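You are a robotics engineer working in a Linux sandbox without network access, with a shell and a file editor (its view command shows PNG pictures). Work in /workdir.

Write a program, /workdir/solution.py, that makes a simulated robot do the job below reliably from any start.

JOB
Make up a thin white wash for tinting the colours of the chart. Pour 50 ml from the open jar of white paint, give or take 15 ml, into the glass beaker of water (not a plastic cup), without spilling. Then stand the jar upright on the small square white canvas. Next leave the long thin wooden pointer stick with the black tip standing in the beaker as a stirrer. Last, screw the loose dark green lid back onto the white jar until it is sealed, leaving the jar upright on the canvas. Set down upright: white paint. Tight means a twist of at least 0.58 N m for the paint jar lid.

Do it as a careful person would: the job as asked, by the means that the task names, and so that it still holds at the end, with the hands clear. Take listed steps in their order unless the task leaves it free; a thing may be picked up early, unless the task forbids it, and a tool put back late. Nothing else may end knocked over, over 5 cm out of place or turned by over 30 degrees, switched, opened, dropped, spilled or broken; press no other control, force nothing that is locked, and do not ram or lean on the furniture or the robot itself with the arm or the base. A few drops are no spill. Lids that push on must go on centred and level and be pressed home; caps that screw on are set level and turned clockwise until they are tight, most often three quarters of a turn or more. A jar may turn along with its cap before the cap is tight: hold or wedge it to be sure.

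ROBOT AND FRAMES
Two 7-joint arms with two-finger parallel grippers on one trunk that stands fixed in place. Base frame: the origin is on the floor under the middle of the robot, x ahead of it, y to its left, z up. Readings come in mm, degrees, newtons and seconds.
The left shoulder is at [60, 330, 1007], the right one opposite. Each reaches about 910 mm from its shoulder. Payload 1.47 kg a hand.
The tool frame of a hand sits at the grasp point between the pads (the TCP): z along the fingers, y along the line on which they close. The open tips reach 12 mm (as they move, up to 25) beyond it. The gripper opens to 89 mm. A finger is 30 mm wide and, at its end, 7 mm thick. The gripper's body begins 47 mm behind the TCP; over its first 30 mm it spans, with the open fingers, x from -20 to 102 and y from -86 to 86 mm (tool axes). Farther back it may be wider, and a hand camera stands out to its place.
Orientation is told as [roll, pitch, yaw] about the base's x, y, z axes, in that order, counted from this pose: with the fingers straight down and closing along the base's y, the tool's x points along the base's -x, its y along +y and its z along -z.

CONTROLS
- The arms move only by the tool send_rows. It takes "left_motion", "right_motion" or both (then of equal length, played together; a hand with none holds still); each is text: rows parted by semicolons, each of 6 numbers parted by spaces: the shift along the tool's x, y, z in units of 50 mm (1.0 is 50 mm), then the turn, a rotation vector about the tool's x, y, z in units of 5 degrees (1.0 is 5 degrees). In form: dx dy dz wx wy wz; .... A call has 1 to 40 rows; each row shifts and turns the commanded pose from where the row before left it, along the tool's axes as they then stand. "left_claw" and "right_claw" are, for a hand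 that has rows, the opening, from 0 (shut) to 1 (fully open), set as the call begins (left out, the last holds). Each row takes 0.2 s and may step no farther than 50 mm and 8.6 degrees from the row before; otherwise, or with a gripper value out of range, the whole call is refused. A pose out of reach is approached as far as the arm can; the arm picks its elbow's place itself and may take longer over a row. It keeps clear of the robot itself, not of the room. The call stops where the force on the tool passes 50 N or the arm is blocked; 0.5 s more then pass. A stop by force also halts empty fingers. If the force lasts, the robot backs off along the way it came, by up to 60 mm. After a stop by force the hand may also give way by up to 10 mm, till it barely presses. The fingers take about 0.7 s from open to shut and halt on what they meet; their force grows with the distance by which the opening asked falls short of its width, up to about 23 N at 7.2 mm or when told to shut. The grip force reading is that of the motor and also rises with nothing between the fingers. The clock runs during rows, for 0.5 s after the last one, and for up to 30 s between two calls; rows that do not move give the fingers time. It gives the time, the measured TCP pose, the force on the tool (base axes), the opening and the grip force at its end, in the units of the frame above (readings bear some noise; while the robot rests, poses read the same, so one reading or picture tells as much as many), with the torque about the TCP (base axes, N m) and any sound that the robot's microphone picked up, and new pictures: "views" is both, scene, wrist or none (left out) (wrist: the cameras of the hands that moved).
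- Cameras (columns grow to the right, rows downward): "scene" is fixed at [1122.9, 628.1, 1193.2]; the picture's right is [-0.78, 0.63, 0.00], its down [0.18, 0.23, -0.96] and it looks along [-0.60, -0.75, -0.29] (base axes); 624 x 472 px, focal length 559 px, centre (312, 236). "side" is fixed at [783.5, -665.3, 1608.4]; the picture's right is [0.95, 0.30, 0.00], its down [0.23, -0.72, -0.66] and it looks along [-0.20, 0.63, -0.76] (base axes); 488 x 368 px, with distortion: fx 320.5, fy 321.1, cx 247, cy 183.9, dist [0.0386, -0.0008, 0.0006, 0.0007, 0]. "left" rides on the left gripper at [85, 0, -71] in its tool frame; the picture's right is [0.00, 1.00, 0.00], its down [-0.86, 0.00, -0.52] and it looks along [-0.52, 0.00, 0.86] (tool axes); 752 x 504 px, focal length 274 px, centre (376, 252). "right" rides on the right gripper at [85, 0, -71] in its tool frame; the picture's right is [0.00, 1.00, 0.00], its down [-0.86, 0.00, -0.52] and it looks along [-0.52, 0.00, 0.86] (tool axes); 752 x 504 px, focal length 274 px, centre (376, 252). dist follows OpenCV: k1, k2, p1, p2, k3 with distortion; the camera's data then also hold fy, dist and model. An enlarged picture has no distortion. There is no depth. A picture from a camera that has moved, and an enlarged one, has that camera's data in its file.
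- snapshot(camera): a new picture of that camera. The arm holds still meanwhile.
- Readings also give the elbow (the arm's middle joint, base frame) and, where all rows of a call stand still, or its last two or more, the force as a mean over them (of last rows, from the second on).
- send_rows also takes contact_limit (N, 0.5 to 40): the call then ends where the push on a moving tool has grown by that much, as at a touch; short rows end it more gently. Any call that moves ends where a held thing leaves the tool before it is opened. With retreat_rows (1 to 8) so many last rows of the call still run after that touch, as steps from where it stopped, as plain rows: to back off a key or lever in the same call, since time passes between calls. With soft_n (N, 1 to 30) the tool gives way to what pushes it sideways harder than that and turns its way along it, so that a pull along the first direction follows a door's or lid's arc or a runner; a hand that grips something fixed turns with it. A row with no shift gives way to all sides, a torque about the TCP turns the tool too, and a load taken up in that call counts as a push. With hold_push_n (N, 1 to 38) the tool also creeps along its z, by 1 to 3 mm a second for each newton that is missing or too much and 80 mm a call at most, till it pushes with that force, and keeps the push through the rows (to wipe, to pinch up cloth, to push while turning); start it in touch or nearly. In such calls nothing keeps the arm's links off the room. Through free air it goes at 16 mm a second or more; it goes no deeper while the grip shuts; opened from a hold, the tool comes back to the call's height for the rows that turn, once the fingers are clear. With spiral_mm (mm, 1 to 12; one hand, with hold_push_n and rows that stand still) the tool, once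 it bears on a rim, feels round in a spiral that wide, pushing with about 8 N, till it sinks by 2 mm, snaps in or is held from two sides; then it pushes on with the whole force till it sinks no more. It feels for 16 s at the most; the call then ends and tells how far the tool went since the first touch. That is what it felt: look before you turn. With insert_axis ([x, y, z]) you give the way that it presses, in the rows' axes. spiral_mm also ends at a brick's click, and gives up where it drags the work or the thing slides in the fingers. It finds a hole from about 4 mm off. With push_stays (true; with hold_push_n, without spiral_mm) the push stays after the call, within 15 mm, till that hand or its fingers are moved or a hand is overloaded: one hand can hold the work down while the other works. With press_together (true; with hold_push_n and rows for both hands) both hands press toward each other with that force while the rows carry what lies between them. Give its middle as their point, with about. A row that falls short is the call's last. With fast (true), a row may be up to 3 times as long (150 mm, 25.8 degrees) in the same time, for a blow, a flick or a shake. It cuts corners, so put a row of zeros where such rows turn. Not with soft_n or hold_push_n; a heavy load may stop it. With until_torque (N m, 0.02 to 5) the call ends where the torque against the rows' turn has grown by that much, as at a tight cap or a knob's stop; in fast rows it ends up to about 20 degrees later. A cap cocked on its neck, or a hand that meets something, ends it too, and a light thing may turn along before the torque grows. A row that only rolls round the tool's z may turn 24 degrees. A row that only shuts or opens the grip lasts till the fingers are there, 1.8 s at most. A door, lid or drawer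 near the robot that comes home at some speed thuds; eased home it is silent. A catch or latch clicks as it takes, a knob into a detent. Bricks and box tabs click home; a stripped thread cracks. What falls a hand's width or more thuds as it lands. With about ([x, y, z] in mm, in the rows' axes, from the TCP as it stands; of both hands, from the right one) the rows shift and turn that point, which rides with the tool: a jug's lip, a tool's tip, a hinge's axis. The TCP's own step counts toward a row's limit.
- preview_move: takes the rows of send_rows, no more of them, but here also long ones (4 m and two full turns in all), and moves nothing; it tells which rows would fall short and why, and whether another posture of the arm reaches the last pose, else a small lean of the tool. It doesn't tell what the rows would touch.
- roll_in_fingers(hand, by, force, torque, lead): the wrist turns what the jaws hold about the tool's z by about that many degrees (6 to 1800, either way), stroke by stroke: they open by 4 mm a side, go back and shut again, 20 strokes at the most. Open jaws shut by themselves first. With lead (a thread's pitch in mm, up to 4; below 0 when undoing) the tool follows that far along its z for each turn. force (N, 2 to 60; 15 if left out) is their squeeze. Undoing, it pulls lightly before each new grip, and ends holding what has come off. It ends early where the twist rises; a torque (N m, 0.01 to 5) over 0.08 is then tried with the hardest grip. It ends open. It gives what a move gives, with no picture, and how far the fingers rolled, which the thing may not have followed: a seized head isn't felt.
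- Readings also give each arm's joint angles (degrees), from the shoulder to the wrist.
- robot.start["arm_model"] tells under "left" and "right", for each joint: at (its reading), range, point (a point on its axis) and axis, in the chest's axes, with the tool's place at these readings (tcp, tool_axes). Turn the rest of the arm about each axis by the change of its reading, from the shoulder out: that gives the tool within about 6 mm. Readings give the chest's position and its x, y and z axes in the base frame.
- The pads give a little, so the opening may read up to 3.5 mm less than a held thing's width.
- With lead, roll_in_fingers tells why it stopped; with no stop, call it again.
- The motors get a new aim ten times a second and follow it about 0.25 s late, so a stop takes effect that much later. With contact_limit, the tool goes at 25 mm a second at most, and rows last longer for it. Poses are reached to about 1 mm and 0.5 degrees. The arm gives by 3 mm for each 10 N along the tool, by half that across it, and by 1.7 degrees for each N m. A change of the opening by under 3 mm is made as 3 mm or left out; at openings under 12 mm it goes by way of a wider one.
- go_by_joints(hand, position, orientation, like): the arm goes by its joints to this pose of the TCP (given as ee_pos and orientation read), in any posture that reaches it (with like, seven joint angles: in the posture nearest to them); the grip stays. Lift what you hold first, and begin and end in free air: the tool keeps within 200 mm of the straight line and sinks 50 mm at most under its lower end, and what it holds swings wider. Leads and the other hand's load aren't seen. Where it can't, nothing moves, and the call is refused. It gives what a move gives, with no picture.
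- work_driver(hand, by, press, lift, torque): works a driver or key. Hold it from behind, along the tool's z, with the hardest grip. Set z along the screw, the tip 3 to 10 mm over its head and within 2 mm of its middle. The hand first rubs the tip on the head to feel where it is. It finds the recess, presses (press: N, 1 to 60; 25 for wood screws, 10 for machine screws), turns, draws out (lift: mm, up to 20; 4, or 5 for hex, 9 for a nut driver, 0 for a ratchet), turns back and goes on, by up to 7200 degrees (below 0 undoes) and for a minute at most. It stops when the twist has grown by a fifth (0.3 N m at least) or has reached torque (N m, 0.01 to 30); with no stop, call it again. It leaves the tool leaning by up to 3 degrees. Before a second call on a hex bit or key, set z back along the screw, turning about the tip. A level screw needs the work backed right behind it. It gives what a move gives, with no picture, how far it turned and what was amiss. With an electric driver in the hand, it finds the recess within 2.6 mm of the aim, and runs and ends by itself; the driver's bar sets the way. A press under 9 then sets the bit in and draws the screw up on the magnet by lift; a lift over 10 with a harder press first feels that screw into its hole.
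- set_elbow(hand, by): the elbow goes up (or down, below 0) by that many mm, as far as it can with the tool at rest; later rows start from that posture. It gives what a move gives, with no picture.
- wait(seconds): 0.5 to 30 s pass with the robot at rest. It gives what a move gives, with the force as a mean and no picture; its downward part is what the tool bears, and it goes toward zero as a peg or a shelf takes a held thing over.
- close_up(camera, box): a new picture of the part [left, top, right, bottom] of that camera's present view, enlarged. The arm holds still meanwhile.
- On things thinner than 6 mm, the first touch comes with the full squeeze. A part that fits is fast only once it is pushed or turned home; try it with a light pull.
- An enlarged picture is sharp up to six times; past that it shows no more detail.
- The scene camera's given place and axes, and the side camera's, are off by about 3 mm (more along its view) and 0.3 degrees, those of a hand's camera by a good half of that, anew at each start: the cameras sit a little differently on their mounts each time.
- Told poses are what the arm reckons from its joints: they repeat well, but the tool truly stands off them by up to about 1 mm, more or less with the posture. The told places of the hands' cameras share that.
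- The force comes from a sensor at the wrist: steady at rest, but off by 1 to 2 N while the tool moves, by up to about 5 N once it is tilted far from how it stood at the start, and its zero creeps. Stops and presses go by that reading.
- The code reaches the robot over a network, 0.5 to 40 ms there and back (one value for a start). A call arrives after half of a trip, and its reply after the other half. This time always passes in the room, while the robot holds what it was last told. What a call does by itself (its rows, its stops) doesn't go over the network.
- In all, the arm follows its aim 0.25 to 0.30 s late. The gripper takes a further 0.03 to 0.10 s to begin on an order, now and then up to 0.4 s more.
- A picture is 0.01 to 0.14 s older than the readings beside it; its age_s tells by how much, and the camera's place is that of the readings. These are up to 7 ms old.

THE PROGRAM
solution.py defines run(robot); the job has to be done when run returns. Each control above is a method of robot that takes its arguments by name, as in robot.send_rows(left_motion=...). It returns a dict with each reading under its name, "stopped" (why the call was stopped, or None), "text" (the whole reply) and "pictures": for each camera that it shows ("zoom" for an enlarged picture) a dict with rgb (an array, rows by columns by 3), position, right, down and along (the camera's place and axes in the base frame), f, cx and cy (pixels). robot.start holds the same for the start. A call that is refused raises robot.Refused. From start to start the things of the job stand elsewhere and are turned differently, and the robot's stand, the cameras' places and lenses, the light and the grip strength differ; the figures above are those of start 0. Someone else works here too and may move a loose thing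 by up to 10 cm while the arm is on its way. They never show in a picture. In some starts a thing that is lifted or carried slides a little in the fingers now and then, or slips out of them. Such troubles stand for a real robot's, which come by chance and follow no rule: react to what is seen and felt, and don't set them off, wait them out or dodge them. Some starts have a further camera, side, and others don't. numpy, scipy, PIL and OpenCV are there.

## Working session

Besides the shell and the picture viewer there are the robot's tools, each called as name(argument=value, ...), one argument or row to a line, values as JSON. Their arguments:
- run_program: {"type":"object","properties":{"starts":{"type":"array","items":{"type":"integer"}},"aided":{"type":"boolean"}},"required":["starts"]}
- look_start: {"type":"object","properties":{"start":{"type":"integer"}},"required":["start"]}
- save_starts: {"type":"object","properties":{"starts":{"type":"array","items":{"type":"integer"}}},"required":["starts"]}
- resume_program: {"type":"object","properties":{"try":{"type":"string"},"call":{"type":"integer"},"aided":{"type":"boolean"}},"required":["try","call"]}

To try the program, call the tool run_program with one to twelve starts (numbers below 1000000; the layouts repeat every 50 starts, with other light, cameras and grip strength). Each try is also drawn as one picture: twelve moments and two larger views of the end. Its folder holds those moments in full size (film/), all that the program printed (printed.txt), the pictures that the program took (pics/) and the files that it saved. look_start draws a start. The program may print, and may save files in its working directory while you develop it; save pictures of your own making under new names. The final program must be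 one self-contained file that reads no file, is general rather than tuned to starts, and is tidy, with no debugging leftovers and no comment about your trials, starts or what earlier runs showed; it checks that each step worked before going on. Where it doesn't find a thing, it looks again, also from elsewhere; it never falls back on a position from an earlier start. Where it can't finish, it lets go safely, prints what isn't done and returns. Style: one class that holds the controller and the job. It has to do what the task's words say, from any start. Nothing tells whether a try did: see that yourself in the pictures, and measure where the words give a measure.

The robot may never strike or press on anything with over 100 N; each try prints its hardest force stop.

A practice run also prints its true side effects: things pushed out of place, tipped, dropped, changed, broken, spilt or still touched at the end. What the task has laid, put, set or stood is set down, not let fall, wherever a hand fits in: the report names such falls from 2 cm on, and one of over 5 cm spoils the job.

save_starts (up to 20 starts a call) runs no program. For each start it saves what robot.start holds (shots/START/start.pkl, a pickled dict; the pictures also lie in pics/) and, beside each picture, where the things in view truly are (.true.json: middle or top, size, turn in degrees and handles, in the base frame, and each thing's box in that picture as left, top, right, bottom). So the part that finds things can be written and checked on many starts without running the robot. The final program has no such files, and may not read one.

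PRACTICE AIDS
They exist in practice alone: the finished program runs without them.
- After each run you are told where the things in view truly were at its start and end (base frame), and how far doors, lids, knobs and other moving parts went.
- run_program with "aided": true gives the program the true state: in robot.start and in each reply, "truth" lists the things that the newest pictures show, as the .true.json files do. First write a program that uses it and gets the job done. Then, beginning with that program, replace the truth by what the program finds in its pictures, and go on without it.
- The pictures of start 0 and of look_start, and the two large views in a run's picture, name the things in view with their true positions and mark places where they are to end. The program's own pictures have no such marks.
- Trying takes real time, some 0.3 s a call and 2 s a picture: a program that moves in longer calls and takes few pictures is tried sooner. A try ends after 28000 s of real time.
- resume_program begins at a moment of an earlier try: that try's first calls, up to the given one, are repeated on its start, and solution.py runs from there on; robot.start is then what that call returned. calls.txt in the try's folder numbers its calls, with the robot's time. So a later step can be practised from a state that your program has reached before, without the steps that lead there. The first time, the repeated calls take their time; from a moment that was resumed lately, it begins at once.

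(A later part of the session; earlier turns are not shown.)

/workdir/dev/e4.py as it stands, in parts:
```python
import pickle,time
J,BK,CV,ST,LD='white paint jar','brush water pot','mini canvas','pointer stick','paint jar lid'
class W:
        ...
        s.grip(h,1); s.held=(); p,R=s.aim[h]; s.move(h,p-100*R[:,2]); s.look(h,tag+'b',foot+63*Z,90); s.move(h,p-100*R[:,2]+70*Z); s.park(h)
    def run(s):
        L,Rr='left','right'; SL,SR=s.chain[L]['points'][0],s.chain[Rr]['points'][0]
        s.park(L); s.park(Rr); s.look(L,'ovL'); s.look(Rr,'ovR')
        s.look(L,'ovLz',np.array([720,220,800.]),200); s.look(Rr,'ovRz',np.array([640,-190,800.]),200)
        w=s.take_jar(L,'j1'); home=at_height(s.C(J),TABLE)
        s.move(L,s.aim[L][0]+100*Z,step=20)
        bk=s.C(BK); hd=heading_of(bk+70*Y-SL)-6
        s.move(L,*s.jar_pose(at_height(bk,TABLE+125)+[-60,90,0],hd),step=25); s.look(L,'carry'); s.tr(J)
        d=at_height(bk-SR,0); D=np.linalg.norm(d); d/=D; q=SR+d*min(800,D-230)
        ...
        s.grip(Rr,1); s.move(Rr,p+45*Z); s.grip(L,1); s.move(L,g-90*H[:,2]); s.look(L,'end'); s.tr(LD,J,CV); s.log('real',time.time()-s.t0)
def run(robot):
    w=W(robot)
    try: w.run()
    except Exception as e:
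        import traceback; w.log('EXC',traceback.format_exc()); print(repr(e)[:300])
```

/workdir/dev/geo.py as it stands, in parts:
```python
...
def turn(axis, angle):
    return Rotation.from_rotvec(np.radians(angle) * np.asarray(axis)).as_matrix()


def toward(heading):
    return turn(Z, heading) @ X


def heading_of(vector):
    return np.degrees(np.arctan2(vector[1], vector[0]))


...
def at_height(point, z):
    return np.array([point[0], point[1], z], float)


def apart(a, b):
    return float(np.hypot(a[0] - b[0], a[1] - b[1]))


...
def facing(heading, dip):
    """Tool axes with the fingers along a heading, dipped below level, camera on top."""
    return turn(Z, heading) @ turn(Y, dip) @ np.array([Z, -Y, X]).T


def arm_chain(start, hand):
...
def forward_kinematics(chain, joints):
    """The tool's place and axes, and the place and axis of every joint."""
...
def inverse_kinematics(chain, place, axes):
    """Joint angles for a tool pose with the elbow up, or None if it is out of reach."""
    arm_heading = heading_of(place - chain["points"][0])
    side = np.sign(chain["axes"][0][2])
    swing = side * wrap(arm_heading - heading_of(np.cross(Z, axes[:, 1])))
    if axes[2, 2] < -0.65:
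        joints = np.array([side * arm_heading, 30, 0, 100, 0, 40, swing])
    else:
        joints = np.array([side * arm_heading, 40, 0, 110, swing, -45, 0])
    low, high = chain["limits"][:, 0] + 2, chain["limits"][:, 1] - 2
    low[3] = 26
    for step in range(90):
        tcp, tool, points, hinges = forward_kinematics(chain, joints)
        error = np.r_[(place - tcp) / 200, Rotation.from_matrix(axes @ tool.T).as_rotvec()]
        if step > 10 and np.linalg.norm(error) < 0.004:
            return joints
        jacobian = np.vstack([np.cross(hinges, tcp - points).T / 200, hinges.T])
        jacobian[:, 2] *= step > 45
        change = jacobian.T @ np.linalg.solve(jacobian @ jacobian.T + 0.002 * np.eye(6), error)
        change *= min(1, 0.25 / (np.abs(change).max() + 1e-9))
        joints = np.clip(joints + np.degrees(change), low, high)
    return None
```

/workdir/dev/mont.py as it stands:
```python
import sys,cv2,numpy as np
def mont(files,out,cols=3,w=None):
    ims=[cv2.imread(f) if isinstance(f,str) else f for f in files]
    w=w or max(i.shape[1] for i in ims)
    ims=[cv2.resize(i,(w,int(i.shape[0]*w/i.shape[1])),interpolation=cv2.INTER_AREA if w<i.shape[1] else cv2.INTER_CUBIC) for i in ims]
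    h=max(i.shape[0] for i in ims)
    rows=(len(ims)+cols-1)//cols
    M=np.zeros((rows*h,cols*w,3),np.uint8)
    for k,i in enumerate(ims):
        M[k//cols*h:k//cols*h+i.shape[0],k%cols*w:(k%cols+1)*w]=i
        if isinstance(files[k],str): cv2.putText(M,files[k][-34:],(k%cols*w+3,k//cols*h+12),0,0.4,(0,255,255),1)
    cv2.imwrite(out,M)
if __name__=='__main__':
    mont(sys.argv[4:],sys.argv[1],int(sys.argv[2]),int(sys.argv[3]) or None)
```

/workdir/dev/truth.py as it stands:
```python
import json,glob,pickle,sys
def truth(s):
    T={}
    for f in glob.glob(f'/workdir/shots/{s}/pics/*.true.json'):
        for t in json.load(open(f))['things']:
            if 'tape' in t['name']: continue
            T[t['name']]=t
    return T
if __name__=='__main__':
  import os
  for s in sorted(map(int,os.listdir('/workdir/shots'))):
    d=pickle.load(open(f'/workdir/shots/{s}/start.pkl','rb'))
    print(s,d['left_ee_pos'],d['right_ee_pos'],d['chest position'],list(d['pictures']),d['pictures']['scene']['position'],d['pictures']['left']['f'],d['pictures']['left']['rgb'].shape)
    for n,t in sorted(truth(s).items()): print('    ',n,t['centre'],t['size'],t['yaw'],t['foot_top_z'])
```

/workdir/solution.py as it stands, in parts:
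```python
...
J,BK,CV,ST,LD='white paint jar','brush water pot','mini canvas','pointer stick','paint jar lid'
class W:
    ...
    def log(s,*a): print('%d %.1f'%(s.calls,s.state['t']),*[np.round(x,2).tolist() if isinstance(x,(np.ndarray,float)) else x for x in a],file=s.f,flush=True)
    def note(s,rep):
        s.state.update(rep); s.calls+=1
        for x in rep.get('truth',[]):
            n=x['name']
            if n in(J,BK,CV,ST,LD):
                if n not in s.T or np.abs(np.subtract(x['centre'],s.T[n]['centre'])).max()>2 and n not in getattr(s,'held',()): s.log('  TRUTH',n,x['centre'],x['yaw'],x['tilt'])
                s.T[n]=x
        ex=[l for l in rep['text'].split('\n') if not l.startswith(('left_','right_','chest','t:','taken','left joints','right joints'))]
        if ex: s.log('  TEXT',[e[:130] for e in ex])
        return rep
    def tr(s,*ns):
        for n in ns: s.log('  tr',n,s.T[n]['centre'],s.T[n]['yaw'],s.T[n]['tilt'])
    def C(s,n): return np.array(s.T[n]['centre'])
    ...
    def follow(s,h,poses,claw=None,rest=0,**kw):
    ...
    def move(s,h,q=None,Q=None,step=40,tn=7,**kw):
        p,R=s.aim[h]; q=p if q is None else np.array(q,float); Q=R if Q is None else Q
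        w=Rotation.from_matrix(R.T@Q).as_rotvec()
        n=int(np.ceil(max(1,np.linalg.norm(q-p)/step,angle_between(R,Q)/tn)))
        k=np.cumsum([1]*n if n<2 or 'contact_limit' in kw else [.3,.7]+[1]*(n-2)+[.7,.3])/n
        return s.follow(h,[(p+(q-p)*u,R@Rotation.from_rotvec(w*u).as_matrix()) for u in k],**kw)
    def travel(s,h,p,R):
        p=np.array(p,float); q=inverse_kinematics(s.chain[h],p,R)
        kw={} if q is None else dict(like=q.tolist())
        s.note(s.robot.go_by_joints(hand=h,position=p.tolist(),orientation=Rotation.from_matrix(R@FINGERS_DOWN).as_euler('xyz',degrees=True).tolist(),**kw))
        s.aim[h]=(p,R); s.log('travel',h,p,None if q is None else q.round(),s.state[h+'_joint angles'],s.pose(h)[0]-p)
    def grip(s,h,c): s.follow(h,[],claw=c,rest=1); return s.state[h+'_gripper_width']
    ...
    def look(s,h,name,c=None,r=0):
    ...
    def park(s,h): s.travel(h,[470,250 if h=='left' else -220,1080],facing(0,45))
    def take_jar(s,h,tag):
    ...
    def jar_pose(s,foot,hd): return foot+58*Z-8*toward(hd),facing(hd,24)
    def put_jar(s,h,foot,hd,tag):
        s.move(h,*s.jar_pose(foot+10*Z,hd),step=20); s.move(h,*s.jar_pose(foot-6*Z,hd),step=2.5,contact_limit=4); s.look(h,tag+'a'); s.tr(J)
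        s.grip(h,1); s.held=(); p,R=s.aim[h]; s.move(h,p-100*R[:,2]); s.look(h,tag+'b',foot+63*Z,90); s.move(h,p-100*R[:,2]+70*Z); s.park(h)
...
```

```bash
cd /workdir; for d in runs/005_*; do echo "== $d"; grep -E "WEIGHT|rim|BAD|rolled|EXC|real" $d/log.txt | cut -c1-200; grep LEVEL $d/log.txt | awk '{if ($4 ~ /^[0-9]+$/) printf "%s:%s(%s) ", $5, $8, $7; else printf "%s:%s(%s) ", $4,$7,$6}'; echo; grep TEXT $d/log.txt | grep -v "times; it" | grep -v "changed by as much" | cut -c1-250; done
```

```text
== runs/005_start0
17 21.2 WEIGHT 2.68
30 37.7 rim [811.0, 235.1, 855.5] 0.58
65 62.3 LEVEL final 59.2 0.62 65.09 real 1371.83
88 93.8 WEIGHT 1.63
144 183.2   TEXT ['fingers rolled: 400.0', 'strokes: 3']
144 183.2 rolled [711.2, -335.1, 908.3] [0.2, -0.2, 94.8] 84.9
176 223.9 real 1897.74
63.62:(0.75) 65.62:0.34(0.75) 67.62:0.0(0.76) 69.62:-0.34(0.76) 71.62:0.0(0.76) 73.62:0.34(0.77) 75.62:0.0(0.76) 77.62:2.37(0.57) 79.62:4.07(0.59) 81.62:11.87(0.49) 83.62:21.7(0.43) 85.5:36.27(0.41) 86.34:31.19(0.59) 87.54:32.21(0.58) 88.67:31.87(0.57) back:31.87(0.57) up:65.09(0.62) final:65.09(0.62) 
144 183.2   TEXT ['fingers rolled: 400.0', 'strokes: 3']
== runs/005_start10
17 21.0 WEIGHT 2.59
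30 37.4 rim [761.7, 224.3, 852.2] 0.58
59 58.3 LEVEL final 54.4 0.69 48.14 real 983.96
116 150.3   TEXT ['fingers rolled: 400.0', 'strokes: 3']
116 150.3 rolled [686.0, -204.4, 908.7] [0.1, 0.1, 94.7] 84.4
147 189.4 real 1415.85
64.61:(0.66) 66.61:0.34(0.67) 68.61:0.0(0.63) 70.61:0.34(0.66) 72.61:0.0(0.65) 74.61:0.34(0.65) 76.61:0.0(0.66) 78.61:1.7(0.72) 80.61:7.46(0.76) 82.61:15.93(0.69) 84.61:33.9(0.51) 85.62:45.77(0.57) back:51.87(0.7) up:48.14(0.68) final:48.14(0.69) 
116 150.3   TEXT ['fingers rolled: 400.0', 'strokes: 3']
== runs/005_start13
17 21.2 WEIGHT 2.54
19 23.0 mv left [662.7, -100.0, 931.5] BAD err [0.7, 0.0, -12.0] 0.2 j [51, 62, 6, 55, 95, -50, -75] F [1.8, -0.6, -2.0] [0.02, 0.16, 0.08] w 73.6
30 37.3 rim [774.2, 138.6, 855.4] 0.6
57 56.2 LEVEL final 53.8 0.69 49.5 real 966.05
80 88.1 WEIGHT 1.99
136 175.6   TEXT ['fingers rolled: 400.0', 'strokes: 3']
136 175.6 rolled [734.7, -381.8, 908.1] [-0.3, -0.2, 94.7] 84.8
168 219.2 real 1491.58
65.16:(0.59) 67.16:0.34(0.59) 69.16:0.68(0.59) 71.16:0.34(0.59) 73.16:0.68(0.6) 75.16:0.34(0.62) 77.16:3.39(0.64) 79.16:9.15(0.7) 81.16:17.63(0.62) 83.16:37.63(0.71) 83.9:48.14(0.69) back:53.56(0.65) up:48.82(0.7) final:49.5(0.69) 
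19 23.0   TEXT ['left hand out of reach, approached as far as the arm can: row 6 (row 6: the arm would meet the other arm; short by 6.0 mm and 0.0 ']
136 175.6   TEXT ['fingers rolled: 400.0', 'strokes: 3']
== runs/005_start14
17 20.8 WEIGHT 2.88
30 37.1 rim [775.6, 276.3, 854.9] 0.61
61 59.1 LEVEL final 55.6 0.4 50.85 real 1327.94
84 89.6 WEIGHT 2.28
140 181.1   TEXT ['fingers rolled: 400.0', 'strokes: 3']
140 181.1 rolled [706.2, -276.5, 908.3] [-0.1, 0.2, 94.8] 84.3
171 219.9 real 2137.88
61.42:(0.61) 63.42:-0.34(0.61) 65.42:0.0(0.59) 67.42:-0.34(0.59) 69.42:0.0(0.58) 71.42:-0.34(0.61) 73.42:0.0(0.61) 75.42:2.37(0.43) 77.42:2.71(0.49) 79.42:15.26(0.35) 81.42:25.77(0.41) 83.01:34.92(0.54) 83.94:45.43(0.33) back:52.21(0.39) up:51.53(0.37) final:50.85(0.4) 
106 118.0   TEXT ['stopped in row 4 (left hand): the held thing left the tool; the commanded pose is now the measured one']
140 181.1   TEXT ['fingers rolled: 400.0', 'strokes: 3']
170 219.9   TEXT ['the left forearm leant on something, up to 33 N']
== runs/005_start16
17 20.7 WEIGHT 2.47
30 38.7 rim [838.5, 369.4, 853.2] 0.6
57 59.1 LEVEL final 55.6 0.67 52.21 real 1005.35
80 91.3 WEIGHT 2.0
136 179.9   TEXT ['fingers rolled: 400.0', 'strokes: 3']
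136 179.9 rolled [728.2, -296.9, 908.8] [-0.1, 0.2, 95.0] 84.5
168 219.9 real 1660.32
65.93:(0.65) 67.93:-0.34(0.63) 69.93:0.0(0.62) 71.93:-0.34(0.64) 73.93:-0.68(0.62) 75.93:4.41(0.68) 77.93:6.78(0.67) 79.93:18.65(0.77) 81.93:27.8(0.77) 83.37:41.02(0.76) 83.87:50.85(0.77) back:56.28(0.75) up:56.28(0.73) final:52.21(0.67) 
136 179.9   TEXT ['fingers rolled: 400.0', 'strokes: 3']
== runs/005_start17
17 21.2 WEIGHT 2.47
30 39.0 rim [816.5, 348.5, 854.1] 0.57
59 60.1 LEVEL final 47.8 0.43 23.05 real 1266.06
82 93.6 WEIGHT 1.85
138 181.4   TEXT ['fingers rolled: 400.0', 'strokes: 3']
138 181.4 rolled [728.7, -286.3, 908.6] [-0.1, 0.2, 95.0] 84.4
170 220.3 real 1773.78
65.93:(0.75) 67.93:0.34(0.75) 69.93:0.0(0.75) 71.93:-0.34(0.74) 73.93:0.0(0.73) 75.93:-0.34(0.73) 77.93:2.03(0.62) 79.93:5.09(0.49) 81.93:12.2(0.55) 83.93:23.39(0.38) 85.69:31.87(0.43) 86.84:47.12(0.44) back:51.87(0.53) up:23.05(0.43) final:23.05(0.43) 
138 181.4   TEXT ['fingers rolled: 400.0', 'strokes: 3']
== runs/005_start3
17 21.3 WEIGHT 2.12
30 39.2 rim [679.0, 351.8, 857.2] 0.59
55 58.0 LEVEL final 56.6 0.43 52.89 real 1302.16
112 155.7   TEXT ['fingers rolled: 400.0', 'strokes: 3']
112 155.7 rolled [571.8, -256.0, 909.1] [-0.1, 0.1, 95.0] 84.4
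143 193.8 real 1942.93
69.78:(0.61) 71.78:0.34(0.62) 73.78:0.0(0.61) 75.78:0.34(0.61) 77.78:4.07(0.59) 79.78:7.8(0.49) 81.78:17.63(0.54) 83.78:29.49(0.51) 85.1:41.36(0.41) 85.58:48.48(0.5) back:53.9(0.35) up:53.56(0.43) final:52.89(0.43) 
112 155.7   TEXT ['fingers rolled: 400.0', 'strokes: 3']
== runs/005_start4
17 20.5 WEIGHT 3.02
30 37.4 rim [766.6, 312.2, 857.4] 0.63
59 57.3 LEVEL final 56.2 0.68 52.21 real 1062.31
82 88.6 WEIGHT 2.25
138 178.0   TEXT ['fingers rolled: 400.0', 'strokes: 3']
138 178.0 rolled [714.3, -263.5, 908.7] [0.1, -0.1, 95.0] 84.4
169 215.9 real 1864.02
59.88:(0.72) 61.88:-0.34(0.74) 63.88:0.0(0.73) 65.88:-0.34(0.72) 67.88:0.0(0.75) 69.88:-0.34(0.74) 71.88:0.0(0.78) 73.88:2.37(0.78) 75.88:9.49(0.76) 77.88:18.65(0.68) 79.88:35.26(0.52) 80.79:50.51(0.72) back:57.29(0.7) up:52.89(0.67) final:52.21(0.68) 
138 178.0   TEXT ['fingers rolled: 400.0', 'strokes: 3']
== runs/005_start5
17 21.1 WEIGHT 2.35
30 37.7 rim [787.0, 234.7, 857.8] 0.6
53 54.5 LEVEL final 54.6 0.7 48.14 real 988.33
110 145.8   TEXT ['fingers rolled: 400.0', 'strokes: 3']
110 145.8 rolled [683.3, -238.1, 908.5] [-0.3, 0.0, 94.8] 84.4
141 183.2 real 1534.47
67.25:(0.6) 69.25:-0.34(0.58) 71.25:0.68(0.58) 73.25:0.34(0.59) 75.25:5.42(0.67) 77.25:10.51(0.69) 79.25:22.38(0.68) 81.08:32.21(0.65) 82.21:46.78(0.6) back:51.53(0.67) up:48.14(0.7) final:48.14(0.7) 
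76 85.7   TEXT ['stopped in row 4 (left hand): the held thing left the tool; the commanded pose is now the measured one']
110 145.8   TEXT ['fingers rolled: 400.0', 'strokes: 3']
== runs/005_start7
17 20.7 WEIGHT 2.56
30 37.4 rim [836.4, 279.1, 857.4] 0.62
57 56.8 LEVEL final 56.2 0.48 52.89 real 1296.71
114 148.6   TEXT ['fingers rolled: 400.0', 'strokes: 3']
114 148.6 rolled [716.6, -226.2, 908.2] [0.0, -0.2, 94.9] 84.5
145 185.7 real 1733.64
64.94:(0.55) 66.94:-0.34(0.63) 68.94:0.0(0.66) 70.94:-0.34(0.66) 72.94:0.0(0.64) 74.94:7.12(0.61) 76.94:10.17(0.61) 78.94:10.51(0.62) 80.94:21.02(0.51) 82.87:37.63(0.5) 83.61:47.46(0.5) back:54.92(0.49) up:54.92(0.48) final:52.89(0.48) 
114 148.6   TEXT ['fingers rolled: 400.0', 'strokes: 3']
126 163.1   TEXT ['the left forearm leant on something, up to 14 N']
129 164.7   TEXT ['the left forearm leant on something, up to 18 N']
130 166.4   TEXT ['the left forearm leant on something, up to 17 N']
131 167.8   TEXT ['the left forearm leant on something, up to 15 N']
132 169.1   TEXT ['the left forearm leant on something, up to 18 N']
133 170.4   TEXT ['the left forearm leant on something, up to 18 N']
134 172.0   TEXT ['the left forearm leant on something, up to 19 N']
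135 173.6   TEXT ['the left forearm leant on something, up to 19 N']
136 174.9   TEXT ['the left forearm leant on something, up to 15 N']
137 176.3   TEXT ['the left forearm leant on something, up to 17 N']
138 177.8   TEXT ['the left forearm leant on something, up to 16 N']
139 179.2   TEXT ['the left forearm leant on something, up to 17 N']
140 180.7   TEXT ['the left forearm leant on something, up to 17 N']
141 181.7   TEXT ['the left forearm leant on something, up to 16 N']
142 183.0   TEXT ['the left forearm leant on something, up to 10 N']
143 184.0   TEXT ['the left forearm leant on something, up to 11 N']
144 185.7   TEXT ['the left forearm leant on something, up to 8 N']
== runs/005_start8
17 20.9 WEIGHT 3.04
30 37.8 rim [676.1, 356.1, 859.5] 0.6
59 58.4 LEVEL final 56.0 0.63 50.85 real 1037.22
116 154.8   TEXT ['fingers rolled: 400.0', 'strokes: 3']
116 154.8 rolled [619.6, -254.0, 908.9] [0.3, 0.3, 94.9] 84.3
147 192.0 real 1467.75
59.66:(0.68) 61.66:0.34(0.68) 63.66:0.0(0.67) 65.66:0.34(0.67) 67.66:0.0(0.66) 69.66:0.34(0.67) 71.66:0.0(0.65) 73.66:1.7(0.64) 75.66:8.81(0.64) 77.66:16.61(0.64) 79.66:28.48(0.67) 81.05:47.8(0.61) back:54.58(0.62) up:54.92(0.71) final:50.85(0.63) 
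116 154.8   TEXT ['fingers rolled: 400.0', 'strokes: 3']
== runs/005_start9
17 21.0 WEIGHT 2.79
30 38.4 rim [734.3, 319.7, 856.8] 0.63
59 59.5 LEVEL final 55.4 0.65 48.82 real 1059.11
82 92.5 WEIGHT 2.12
138 183.7   TEXT ['fingers rolled: 400.0', 'strokes: 3']
138 183.7 rolled [708.8, -318.2, 909.4] [0.3, 0.1, 95.0] 84.8
170 224.5 real 1681.1
62.41:(0.79) 64.41:-0.34(0.79) 66.41:0.0(0.8) 68.41:-0.34(0.79) 70.41:0.0(0.79) 72.41:-0.34(0.8) 74.41:0.0(0.8) 76.41:3.05(0.84) 78.41:9.49(0.83) 80.41:15.93(0.79) 82.41:37.97(0.68) 83.13:48.48(0.76) back:53.23(0.76) up:48.14(0.65) final:48.82(0.65) 
138 183.7   TEXT ['fingers rolled: 400.0', 'strokes: 3']
```

```bash
cd /workdir; awk '$1>=112' runs/005_start7/log.txt | cut -c1-230 | head -42; echo; awk '$1>=166' runs/005_start14/log.txt | cut -c1-230; ls runs/005_start7 | head -100 | tr '\n' ' '
```

```text
112 125.8 mv right [716.6, -226.3, 932.3]  err [-0.4, -0.3, 0.3] 0.2 j [7, 43, 3, 61, -2, 76, -125] F [0.0, 0.1, 0.0] [-0.03, 0.01, 0.01] w 68.5
113 128.8   TEXT ["stopped in row 12 (right hand): the force on the tool changed by as much as was asked; the commanded pose now lies on the row's li"]
113 128.8 mv right [716.6, -226.3, 908.6]  err [-0.4, -0.3, 8.6] 0.2 j [7, 43, 3, 64, -2, 73, -125] F [-0.1, -0.2, 0.4] [0.05, 0.0, 0.01] w 68.5
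114 148.6   TEXT ['fingers rolled: 400.0', 'strokes: 3']
114 148.6 rolled [716.6, -226.2, 908.2] [0.0, -0.2, 94.9] 84.5
115 148.6   tr paint jar lid [717.0, -227.0, 897.0] -130.0 0
115 148.6   tr white paint jar [717.0, -227.0, 839.0] -139.0 0
115 148.6   tr mini canvas [716.0, -226.0, 768.0] 97.0 0
116 149.4 mv right [716.6, -226.2, 908.2]  err [0.0, 0.0, 0.0] 0.0 j [24, 46, -26, 64, 19, 74, 85] F [-0.2, -0.2, 0.0] [0.03, -0.02, 0.01] w 88.3
117 150.2 mv right [716.9, -227.3, 908.5]  err [-0.1, -0.3, -0.5] 0.0 j [24, 46, -26, 64, 19, 74, 85] F [0.0, 0.0, -0.2] [-0.01, 0.0, 0.0] w 88.3
118 153.3 mv right [716.8, -227.2, 908.8]  err [-0.2, -0.2, -0.2] 0.1 j [17, 44, -14, 64, 10, 73, 24] F [0.0, 0.1, 0.0] [-0.02, 0.0, 0.01] w 88.3
119 154.1 mv right [717.0, -226.8, 903.4]  err [0.0, 0.2, -0.6] 0.1 j [17, 44, -14, 65, 10, 72, 24] F [0.0, -0.6, 0.1] [0.08, 0.01, 0.01] w 88.3
120 155.5 mv right [716.9, -227.0, 903.7]  err [-0.1, 0.0, -0.3] 0.2 j [17, 44, -14, 65, 10, 72, 24] F [0.1, -0.1, 0.2] [0.0, 0.04, 0.01] w 68.8
121 155.5   tr paint jar lid [717.0, -227.0, 897.0] -130.0 0
121 155.5   tr white paint jar [717.0, -227.0, 839.0] -139.0 0
121 155.5   tr mini canvas [716.0, -226.0, 768.0] 97.0 0
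122 158.0 travel left [613.21, -146.46, 916.0] [52.0, 45.0, 0.0, 101.0, 40.0, -41.0, -22.0] [52.7, 45.2, -1.2, 101.0, 39.5, -40.8, -21.4] [0.29, 0.36, 0.3]
123 159.4 mv left [626.6, -184.8, 865.5]  err [-0.3, -0.4, 0.1] 0.3 j [55, 62, -2, 85, 38, -47, -19] F [2.0, -1.7, 1.3] [0.12, 0.25, 0.08] w 88.8
125 161.6 mv left [696.7, -218.2, 847.0]  err [-0.4, -0.6, 1.0] 0.2 j [56, 83, -15, 46, 58, -28, -32] F [2.1, -1.5, 1.1] [0.11, 0.22, 0.05] w 88.8
126 163.1   TEXT ['the left forearm leant on something, up to 14 N']
126 163.1 mv left [697.3, -217.6, 848.0]  err [0.2, -0.0, 2.0] 0.3 j [56, 83, -14, 46, 58, -29, -31] F [1.2, 0.1, 1.0] [0.11, 0.27, 0.0] w 76.8
128 163.1   tr paint jar lid [717.0, -227.0, 897.0] -130.0 0
128 163.1   tr white paint jar [717.0, -228.0, 839.0] -140.0 0
128 163.1   tr mini canvas [716.0, -226.0, 768.0] 97.0 0
129 164.7   TEXT ['the left forearm leant on something, up to 18 N']
129 164.7 mv right [716.7, -228.1, 904.2]  err [-0.3, -1.1, 0.2] 0.2 j [18, 44, -14, 65, 10, 72, 28] F [0.9, -2.4, 0.7] [-0.16, -0.03, 0.06] w 68.8
129 164.7   tr paint jar lid [717.0, -228.0, 897.0] -134.0 0
129 164.7   tr white paint jar [717.0, -228.0, 839.0] -140.0 0
130 166.4   TEXT ['the left forearm leant on something, up to 17 N']
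130 166.4 mv right [717.0, -227.8, 903.8]  err [0.0, -0.8, -0.2] 0.3 j [18, 44, -15, 65, 11, 72, 32] F [1.8, -1.5, 0.1] [-0.16, -0.05, 0.02] w 68.8
130 166.4   tr paint jar lid [717.0, -228.0, 897.0] -138.0 0
130 166.4   tr white paint jar [717.0, -228.0, 839.0] -140.0 0
131 167.8   TEXT ['the left forearm leant on something, up to 15 N']
131 167.8 mv right [716.5, -228.0, 904.3]  err [-0.5, -1.0, 0.3] 0.5 j [18, 44, -16, 65, 11, 72, 36] F [1.0, -2.4, 0.2] [-0.08, 0.02, 0.08] w 68.8
131 167.8   tr paint jar lid [716.0, -228.0, 897.0] -142.0 0
131 167.8   tr white paint jar [717.0, -228.0, 840.0] -140.0 0
132 169.1   TEXT ['the left forearm leant on something, up to 18 N']
132 169.1 mv right [716.5, -227.9, 904.5]  err [-0.5, -0.9, 0.5] 0.6 j [19, 44, -17, 65, 12, 72, 40] F [1.3, -2.9, 0.8] [-0.05, 0.11, 0.07] w 68.8
132 169.1   tr paint jar lid [716.0, -228.0, 898.0] -147.0 0
132 169.1   tr white paint jar [717.0, -228.0, 840.0] -140.0 0
133 170.4   TEXT ['the left forearm leant on something, up to 18 N']
133 170.4 mv right [716.6, -228.1, 904.3]  err [-0.4, -1.1, 0.3] 0.5 j [19, 44, -17, 65, 12, 72, 44] F [1.3, -2.4, 0.3] [-0.04, 0.02, 0.08] w 68.8

166 214.4 mv right [706.2, -277.8, 903.2]  err [0.2, -0.8, -0.8] 0.2 j [19, 40, -22, 72, 15, 70, 68] F [1.8, -2.3, 0.0] [-0.18, -0.08, 0.05] w 68.3
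166 214.4   tr paint jar lid [706.0, -277.0, 896.0] -178.0 0
166 214.4   tr white paint jar [706.0, -277.0, 839.0] -119.0 0
167 215.4 mv right [705.6, -276.8, 903.3]  err [-0.4, 0.2, -0.7] 0.2 j [19, 40, -22, 73, 15, 70, 68] F [-0.5, 0.3, -0.1] [-0.05, -0.08, 0.01] w 88.7
168 216.8 mv right [706.1, -277.5, 949.2]  err [0.1, -0.5, 0.2] 0.3 j [18, 39, -22, 67, 14, 76, 69] F [0.3, 0.1, -0.5] [-0.02, 0.05, 0.0] w 88.7
169 218.1 mv left [686.5, -266.4, 846.1]  err [-0.1, 0.2, 0.1] 0.2 j [69, 100, -70, 41, 74, -6, 7] F [-0.1, 0.4, -1.5] [-0.13, -0.21, -0.04] w 88.7
170 219.9   TEXT ['the left forearm leant on something, up to 33 N']
170 219.9 mv left [609.3, -225.6, 868.1]  err [-0.4, -0.3, 0.3] 0.2 j [54, 64, 3, 78, 40, -46, -26] F [0.0, -0.2, -1.6] [-0.11, -0.21, 0.03] w 88.7
171 219.9   tr paint jar lid [706.0, -278.0, 896.0] -178.0 0
171 219.9   tr white paint jar [706.0, -278.0, 839.0] -119.0 0
171 219.9   tr mini canvas [715.0, -286.0, 768.0] 148.0 0
171 219.9 real 2137.88
bk1.pkl bk1.png bk2.pkl bk2.png calls.txt carry.pkl carry.png cv0.pkl cv0.png cv1.pkl cv1.png end.pkl end.png film film.png hold0.pkl hold0.png hold1.pkl hold1.png hold2.pkl hold2.png j1a.pkl j1a.png j1b.pkl j1b.png j1c.pkl j1c.png j1d.pkl j1d.png ld0.pkl ld0.png ld1.pkl ld1.png ld2.pkl ld2.png ld3.pkl ld3.png ld4.pkl ld4.png ld5.pkl ld5.png log.txt ovL.pkl ovL.png ovLz.pkl ovLz.png ovR.pkl ovR.png ovRz.pkl ovRz.png p00.pkl p00.png p01.pkl p01.png p02.pkl p02.png p03.pkl p03.png p04.pkl p04.png p05.pkl p05.png p06.pkl p06.png p07.pkl p07.png p08.pkl p08.png p09.pkl p09.png p10.pkl p10.png pics printed.txt put1a.pkl put1a.png put1b.pkl put1b.png q0.pkl q0.png q1.pkl q1.png q2.pkl q2.png solution.py st0.pkl st0.png st1.pkl st1.png st2.pkl st2.png st3.pkl st3.png st4.pkl st4.png st4z.pkl st4z.png st5.pkl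 st5.png st6.pkl 
```

```bash
cd /workdir; python3 dev/mont.py v/a.png 3 620 runs/005_start{7,14,3,10,5,0}/hold2.png
```

```text
(no output)
```

View /workdir/v/a.png

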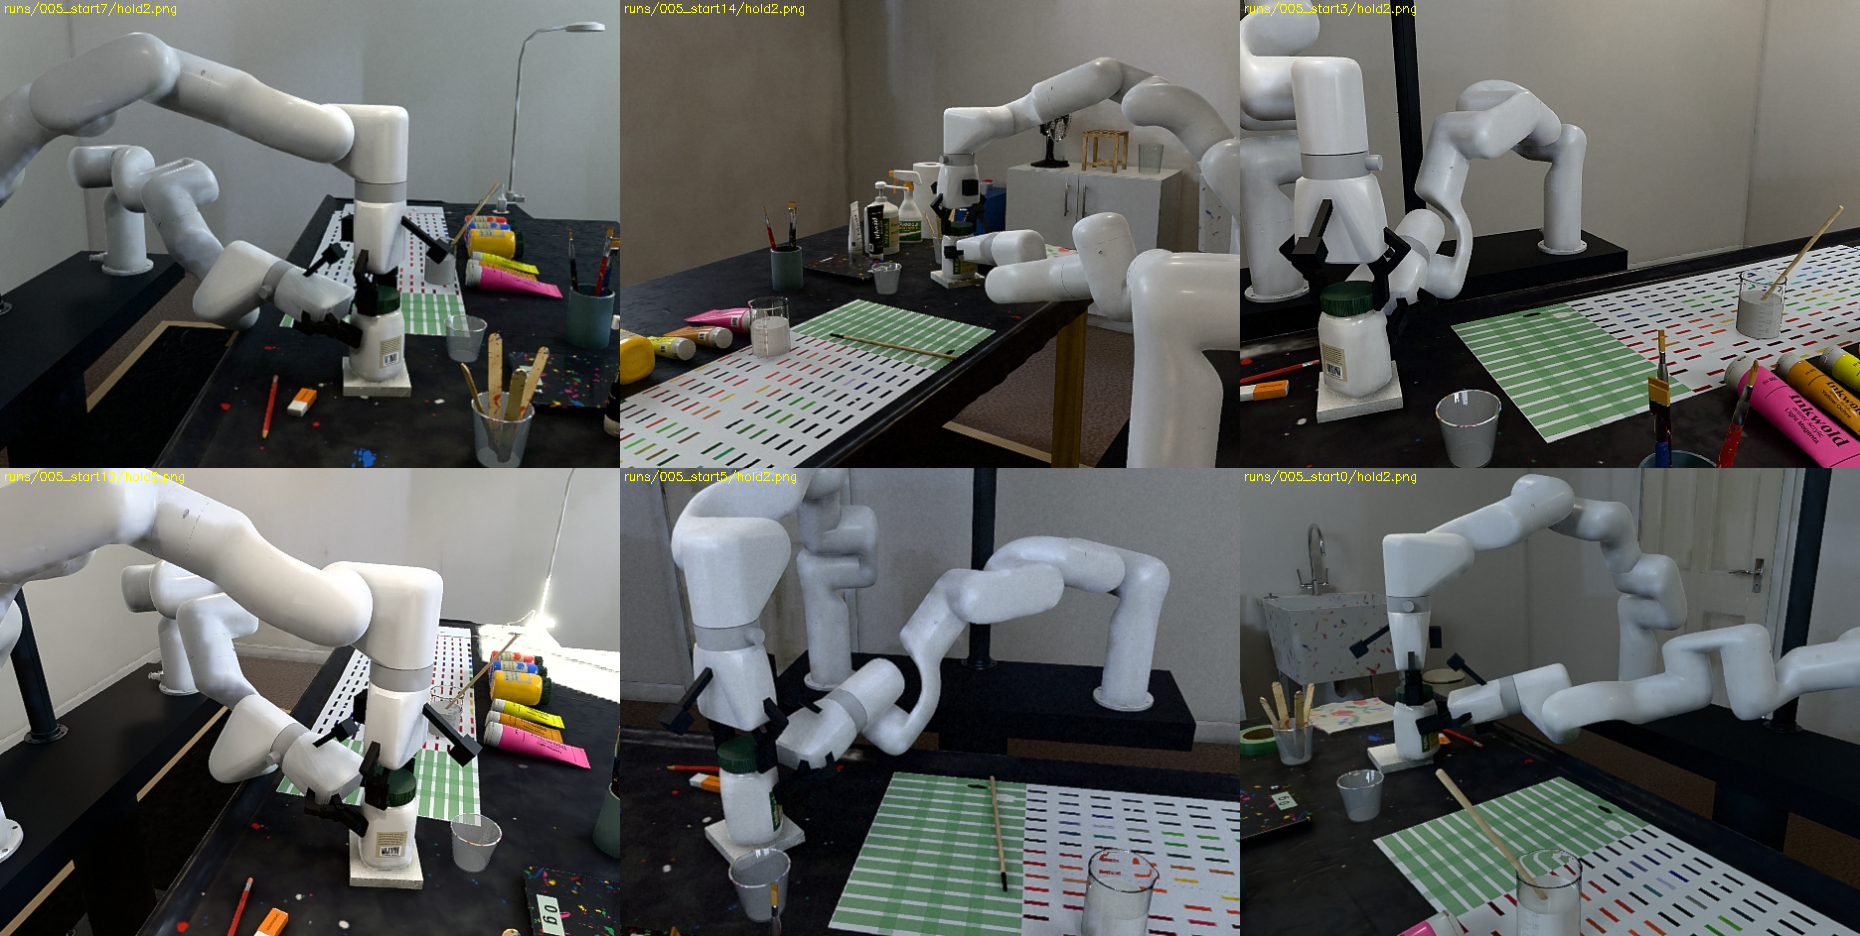

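```bash
cd /workdir; nproc; free -g | head -2; cat > dev/k2.py <<'E'
import sys; sys.path.insert(0,'dev')
exec(open('dev/geo.py').read())
import pickle
from truth import truth
np.set_printoptions(precision=0,suppress=True,linewidth=200)
D=[]
for s in range(20):
    st=pickle.load(open(f'shots/{s}/start.pkl','rb')); ch=arm_chain(st,'left'); T=truth(s)
    c=T['mini canvas']['centre']; j=T['white paint jar']['centre']; b=T['brush water pot']['centre']; D.append((round(apart(c,ch['points'][1])),s,c[:2],np.subtract(c,j)[:2].tolist(),T['mini canvas']['yaw'],j[:2],np.subtract(b,j)[:2].tolist()))
for d in sorted(D): print(d)
print(ch['limits'].T); print(ch['points'])
for q in ([56,83,-14,46,58,-29,-31],[55,62,-2,85,38,-47,-19],[61,63,-3,88,33,-49,-14],[57,58,-4,92,72,-50,-30],[46,58,4,93,2,-36,-5]):
    p,R,P,A=forward_kinematics(ch,np.array(q,float)); print(p,P[3:].tolist() and P[3:].round().tolist())
E
python3 dev/k2.py
```

```text
2
               total        used        free      shared  buff/cache   available
Mem:               3           0           3           0           0           3
(779, 3, [573.0, -256.0], [-47.0, -206.0], 82.0, [620.0, -50.0], [58.0, 404.0])
(781, 11, [657.0, -173.0], [-13.0, -173.0], 153.0, [670.0, 0.0], [113.0, 308.0])
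(808, 8, [620.0, -252.0], [0.0, -252.0], 15.0, [620.0, 0.0], [62.0, 362.0])
(815, 6, [669.0, -211.0], [-1.0, -211.0], -85.0, [670.0, 0.0], [123.0, 263.0])
(823, 10, [686.0, -205.0], [16.0, -155.0], 12.0, [670.0, -50.0], [88.0, 277.0])
(839, 12, [674.0, -242.0], [4.0, -192.0], -29.0, [670.0, -50.0], [99.0, 310.0])
(843, 2, [705.0, -213.0], [35.0, -213.0], 80.0, [670.0, 0.0], [68.0, 331.0])
(845, 5, [684.0, -240.0], [14.0, -190.0], -39.0, [670.0, -50.0], [118.0, 290.0])
(860, 7, [716.0, -226.0], [-4.0, -226.0], 97.0, [720.0, 0.0], [120.0, 279.0])
(884, 15, [663.0, -317.0], [-7.0, -267.0], -172.0, [670.0, -50.0], [90.0, 391.0])
(896, 4, [724.0, -272.0], [54.0, -222.0], -90.0, [670.0, -50.0], [97.0, 369.0])
(899, 14, [715.0, -286.0], [45.0, -286.0], 148.0, [670.0, 0.0], [110.0, 278.0])
(901, 18, [713.0, -291.0], [-7.0, -291.0], -177.0, [720.0, 0.0], [95.0, 275.0])
(902, 19, [699.0, -306.0], [29.0, -256.0], 88.0, [670.0, -50.0], [82.0, 274.0])
(921, 17, [737.0, -294.0], [17.0, -244.0], 117.0, [720.0, -50.0], [98.0, 399.0])
(929, 9, [718.0, -326.0], [48.0, -276.0], 35.0, [670.0, -50.0], [68.0, 375.0])
(929, 16, [736.0, -308.0], [16.0, -258.0], -42.0, [720.0, -50.0], [118.0, 421.0])
(937, 1, [696.0, -358.0], [26.0, -308.0], 127.0, [670.0, -50.0], [113.0, 270.0])
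(943, 0, [720.0, -344.0], [0.0, -294.0], 82.0, [720.0, -50.0], [91.0, 284.0])
(992, 13, [741.0, -391.0], [71.0, -291.0], -87.0, [670.0, -100.0], [102.0, 238.0])
[[-175. -116. -175.   -3. -175.  -95. -175.]
 [ 175.  118.  175.  181.  175.  178.  175.]]
[[  60.  330. 1007.]
 [  60.  330. 1007.]
 [  18.  434. 1278.]
 [  56.  403. 1296.]
 [ 310.  189. 1410.]
 [ 310.  189. 1410.]
 [ 366.  138. 1313.]]
[ 700. -212.  846.] [[236.0, 91.0, 992.0], [451.0, -144.0, 842.0], [451.0, -144.0, 842.0], [567.0, -152.0, 882.0]]
[ 619. -190.  863.] [[224.0, 99.0, 1098.0], [378.0, -100.0, 853.0], [378.0, -100.0, 853.0], [489.0, -127.0, 899.0]]
[ 553. -242.  842.] [[200.0, 82.0, 1093.0], [329.0, -113.0, 832.0], [329.0, -113.0, 832.0], [432.0, -161.0, 879.0]]
[616. -48. 824.] [[213.0, 100.0, 1118.0], [363.0, -86.0, 861.0], [363.0, -86.0, 861.0], [478.0, -48.0, 883.0]]
[ 568. -243.  821.] [[249.0, 129.0, 1118.0], [394.0, -56.0, 857.0], [394.0, -56.0, 857.0], [478.0, -141.0, 884.0]]
```

```bash
cd /workdir; python3 - <<'E'
import re
s=open('dev/geo.py').read()
s=s.replace('''    if axes[2, 2] < -0.65:
        joints = np.array([side * arm_heading, 30, 0, 100, 0, 40, swing])
    else:
''','''    if axes[2, 2] < -0.65:
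        joints = np.array([side * arm_heading, 30, 0, 100, 0, 40, swing])
    elif axes[2, 2] > -0.1:  # level fingers: the wrist is turned over to keep the forearm high
        over = 150 * np.sign(swing)
        joints = np.array([side * arm_heading, 50, 0, 80, over, -30, -over])
        joints[4:] = -over, 30, over
    else:
''')
open('dev/geo.py','w').write(s)
E
cat > dev/k3.py <<'E'
import sys; sys.path.insert(0,'dev')
exec(open('dev/geo.py').read())
import pickle
np.set_printoptions(precision=0,suppress=True,linewidth=200)
st=pickle.load(open(f'shots/0/start.pkl','rb')); ch=arm_chain(st,'left'); S=ch['points'][0]
for off in (12,-12):
 for dip in (0,):
  for D in (660,720,780,840,880,900,905,910,915,920):
    p=at_height(S+D*toward(-45),838); q=inverse_kinematics(ch,p,facing(-45+off,dip))
    print(off,dip,D,q,None if q is None else forward_kinematics(ch,q)[2][3:5,2])
E
python3 dev/k3.py
```

```text
12 0 660 [  51.   38.    0.  121. -161.   70.  173.] [1205.  913.]
12 0 720 [  50.   45.    0.  106. -161.   63.  171.] [1176.  913.]
12 0 780 [  49.   54.    0.   89. -160.   54.  168.] [1138.  912.]
12 0 840 [  48.   65.    0.   67. -158.   44.  164.] [1082.  911.]
12 0 880 [  47.   79.    0.   41. -153.   33.  157.] [1013.  908.]
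12 0 900 None None
12 0 905 None None
12 0 910 None None
12 0 915 None None
12 0 920 None None
-12 0 660 [  39.   38.    0.  121.  161.   70. -173.] [1205.  913.]
-12 0 720 [  40.   45.    0.  106.  161.   63. -171.] [1176.  913.]
-12 0 780 [  41.   54.    0.   89.  160.   54. -168.] [1138.  912.]
-12 0 840 [  42.   65.    0.   67.  158.   44. -164.] [1082.  911.]
-12 0 880 [  43.   79.    0.   41.  153.   33. -157.] [1013.  908.]
-12 0 900 None None
-12 0 905 None None
-12 0 910 None None
-12 0 915 None None
-12 0 920 None None
```

```bash
cd /workdir; python3 - <<'E'
s=open('dev/geo.py').read()
s=s.replace('''        over = 150 * np.sign(swing)
        joints = np.array([side * arm_heading, 50, 0, 80, over, -30, -over])
        joints[4:] = -over, 30, over
''','''        over = 160 * np.sign(swing)
        joints = np.array([side * arm_heading, 50, 0, 80, -over, 30, over])
''')
open('dev/geo.py','w').write(s)
e=open('dev/e4.py').read()
i=e.index('    def run(s):'); j=e.index('def run(robot)')
open('dev/wbase.py','w').write(e[:i]); open('dev/wtail.py','w').write(e[j:])
E
cat > dev/k3.py <<'E'
import sys; sys.path.insert(0,'dev')
exec(open('dev/geo.py').read())
import pickle
np.set_printoptions(precision=0,suppress=True,linewidth=200)
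st=pickle.load(open(f'shots/0/start.pkl','rb')); ch=arm_chain(st,'left'); S=ch['points'][0]
for off in (6,9,12):
 for dip in (-6,-3,0,3):
  best=None
  for D in range(880,925,3):
    p=at_height(S+D*toward(-45),845); q=inverse_kinematics(ch,p,facing(-45+off,dip))
    if q is not None: best=(D,q,forward_kinematics(ch,q)[2][3:,2])
  print(off,dip,best,inverse_kinematics(ch,at_height(S+680*toward(-45),845),facing(-45+off,dip)))
E
python3 dev/k3.py; grep -A3 "travel left" runs/005_start13/log.txt | tail -4 | cut -c1-200; grep -n "hold_push\|until" dev/e3.py dev/e2.py | cut -c1-260
```

```text
6 -6 (892, array([  46.,   88.,    0.,   26., -167.,   31.,  168.]), array([963., 893., 893., 829.])) None
6 -3 (889, array([  46.,   83.,    0.,   33., -166.,   30.,  168.]), array([989., 906., 906., 837.])) [  42.   41.    6.  118. -172.   72.  173.]
6 0 (889, array([  46.,   84.,    0.,   30., -164.,   25.,  165.]), array([986., 919., 919., 845.])) [  42.   39.    6.  117. -172.   67.  173.]
6 3 (886, array([  45.,   82.,    0.,   32., -162.,   21.,  164.]), array([996., 931., 931., 853.])) [  43.   37.    5.  117. -171.   62.  173.]
9 -6 (889, array([  47.,   85.,    0.,   33., -161.,   35.,  164.]), array([982., 892., 892., 829.])) [  46.   43.    4.  117. -168.   76.  173.]
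9 -3 (889, array([  46.,   84.,    0.,   33., -160.,   31.,  162.]), array([987., 904., 904., 837.])) [  46.   41.    3.  117. -167.   72.  173.]
9 0 (889, array([  46.,   84.,    0.,   30., -157.,   26.,  159.]), array([986., 916., 916., 845.])) [  47.   39.    2.  117. -166.   67.  173.]
9 3 (886, array([  46.,   82.,    0.,   33., -155.,   23.,  157.]), array([998., 928., 928., 853.])) [  48.   38.    1.  116. -166.   62.  173.]
12 -6 (889, array([  47.,   86.,    0.,   31., -155.,   36.,  158.]), array([976., 889., 889., 829.])) [  50.   43.    1.  116. -162.   76.  173.]
12 -3 (889, array([  47.,   85.,    0.,   32., -153.,   32.,  156.]), array([983., 901., 901., 837.])) [  51.   41.    0.  116. -161.   71.  173.]
12 0 (889, array([  47.,   84.,    0.,   30., -150.,   28.,  153.]), array([984., 913., 913., 845.])) [  50.   39.    0.  116. -161.   67.  172.]
12 3 (889, array([  46.,   85.,    0.,   27., -145.,   23.,  148.]), array([979., 922., 922., 853.])) [  50.   38.    0.  116. -161.   62.  172.]
145 189.7 travel left [588.62, -237.61, 916.0] [58.0, 53.0, 0.0, 85.0, 46.0, -35.0, -31.0] [57.5, 52.5, 0.7, 85.6, 46.0, -35.3, -31.2] [0.18, 0.31, -0.2]
146 191.1 mv left [598.3, -277.2, 865.7]  err [0.2, -0.3, 0.3] 0.1 j [60, 71, -2, 65, 46, -39, -30] F [1.5, -1.7, 0.6] [0.09, 0.09, 0.1] w 88.3
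148 194.3 mv left [664.0, -318.4, 846.4]  err [-0.3, -0.9, 0.4] 0.1 j [62, 105, -93, 28, 60, 3, 41] F [1.6, -1.5, 0.1] [0.06, 0.04, 0.07] w 88.3
149 195.8 mv left [664.8, -316.7, 846.6]  err [0.5, 0.8, 0.6] 0.2 j [63, 105, -92, 29, 60, 2, 40] F [2.4, 0.9, 0.6] [0.06, 0.04, 0.2] w 77.4
dev/e3.py:72:        rep=b.up(robot.send_rows(right_motion=';'.join(['0 0 0 0 0 1.2']*5),hold_push_n=10 if k<3 else 36,views='scene'))
```

```bash
cd /workdir; cat > dev/e5.py <<'E'
    def run(s):
        L,Rr='left','right'; SL,SR=s.chain[L]['points'][0],s.chain[Rr]['points'][0]
        s.park(L); s.park(Rr); s.look(Rr,'ovR')
        cv=s.C(CV); hd=heading_of(cv-SL); D=apart(cv,SL); drag=np.clip(D-925,0,42) if D>935 else 0
        if drag:
            Q=facing(hd,90); p=at_height(cv,776+23)
            s.travel(Rr,p+110*Z,Q); s.look(Rr,'dg0'); s.move(Rr,p+12*Z,claw=0.45); s.move(Rr,p-8*Z,step=2.5,contact_limit=4)
            s.move(Rr,s.aim[Rr][0]-drag*toward(hd),step=5,hold_push_n=4); s.move(Rr,s.aim[Rr][0]+110*Z); s.grip(Rr,1); s.look(Rr,'dg1'); s.tr(CV)
        cv=s.C(CV); D=apart(cv,SL); foot=at_height(cv,776)-toward(hd)*np.clip(D-922,0,30); hl=hd+9
        s.take_jar(Rr,'j2'); h=Rr; s.move(h,s.aim[h][0]+55*Z,step=20)
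        s.move(h,*s.jar_pose(foot+65*Z-90*toward(hl),hl),step=25,tn=4); s.move(h,*s.jar_pose(foot+65*Z,hl),step=25); s.put_jar(h,foot,hl,'put1')
        s.look(Rr,'ld0',s.C(LD),150)
        Dn=facing(hd+95,90); lg=lambda:at_height(s.C(LD),783)
        s.travel(Rr,lg()+150*Z,Dn); s.move(Rr,lg()+55*Z,rest=1); s.look(Rr,'ld1',lg(),70)
        s.move(Rr,lg(),step=20); s.held=(LD,); s.grip(Rr,0); s.move(Rr,s.aim[Rr][0]+165*Z); s.look(Rr,'ld2'); s.tr(LD,J)
        top=at_height(s.C(J),902); s.move(Rr,top+45*Z); s.look(Rr,'ld3'); s.tr(LD,J); top=at_height(s.C(J),902); s.move(Rr,top+30*Z)
        s.move(Rr,top-2*Z,step=2.5,contact_limit=5); s.follow(Rr,[],rest=3,hold_push_n=8)
        jar=s.C(J); H=facing(hl,-2); g=at_height(jar,838)-max(18,apart(jar,SL)-886)*toward(hl); s.log('short',apart(g,jar))
        s.travel(L,g-75*toward(hl)+50*Z,H); s.move(L,g-60*toward(hl),H); s.look(L,'hold0'); s.move(L,g,step=12); s.grip(L,0); s.look(L,'hold1'); s.look('scene','hold2'); s.tr(LD,J,CV)
        for stroke in range(4):
            p,R=s.aim[Rr]
            rep=s.follow(Rr,[(p,turn(Z,-a)@R) for a in np.arange(6,191,6)],hold_push_n=8,until_torque=0.25); s.log('ori',s.state['right_orientation']); s.look('scene','tw%d'%stroke); s.tr(LD,J)
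            if rep['stopped']: break
            s.grip(Rr,1); p,R=s.aim[Rr]; s.follow(Rr,[(p,turn(Z,a)@R) for a in np.linspace(0,186,10)[1:]]); s.grip(Rr,0)
        p,R=s.aim[Rr]
        for k in range(1,16):
            s.move(Rr,p,turn(Z,-3*k)@R,tn=1.5,rest=2); s.tr(LD,J)
            if s.state['right_torque'][2]>0.9: break
        s.grip(Rr,1); s.move(Rr,p+45*Z); s.grip(L,1); s.move(L,g-60*toward(hl)); s.look(L,'end'); s.look(L,'endz',at_height(jar,880),60); s.tr(LD,J,CV); s.move(L,g-75*toward(hl)+50*Z); s.park(L); s.log('real',time.time()-s.t0)
E
sed -i "s/            if n in(J,BK,CV,ST,LD):/            if n in(J,BK,CV,ST,LD) and not (n==LD and x['centre'][0]>850):/" dev/wbase.py
cat dev/geo.py dev/vis0.py dev/wbase.py dev/e5.py dev/wtail.py > solution.py; python3 -c "import solution"
```

```text
(no output)
```

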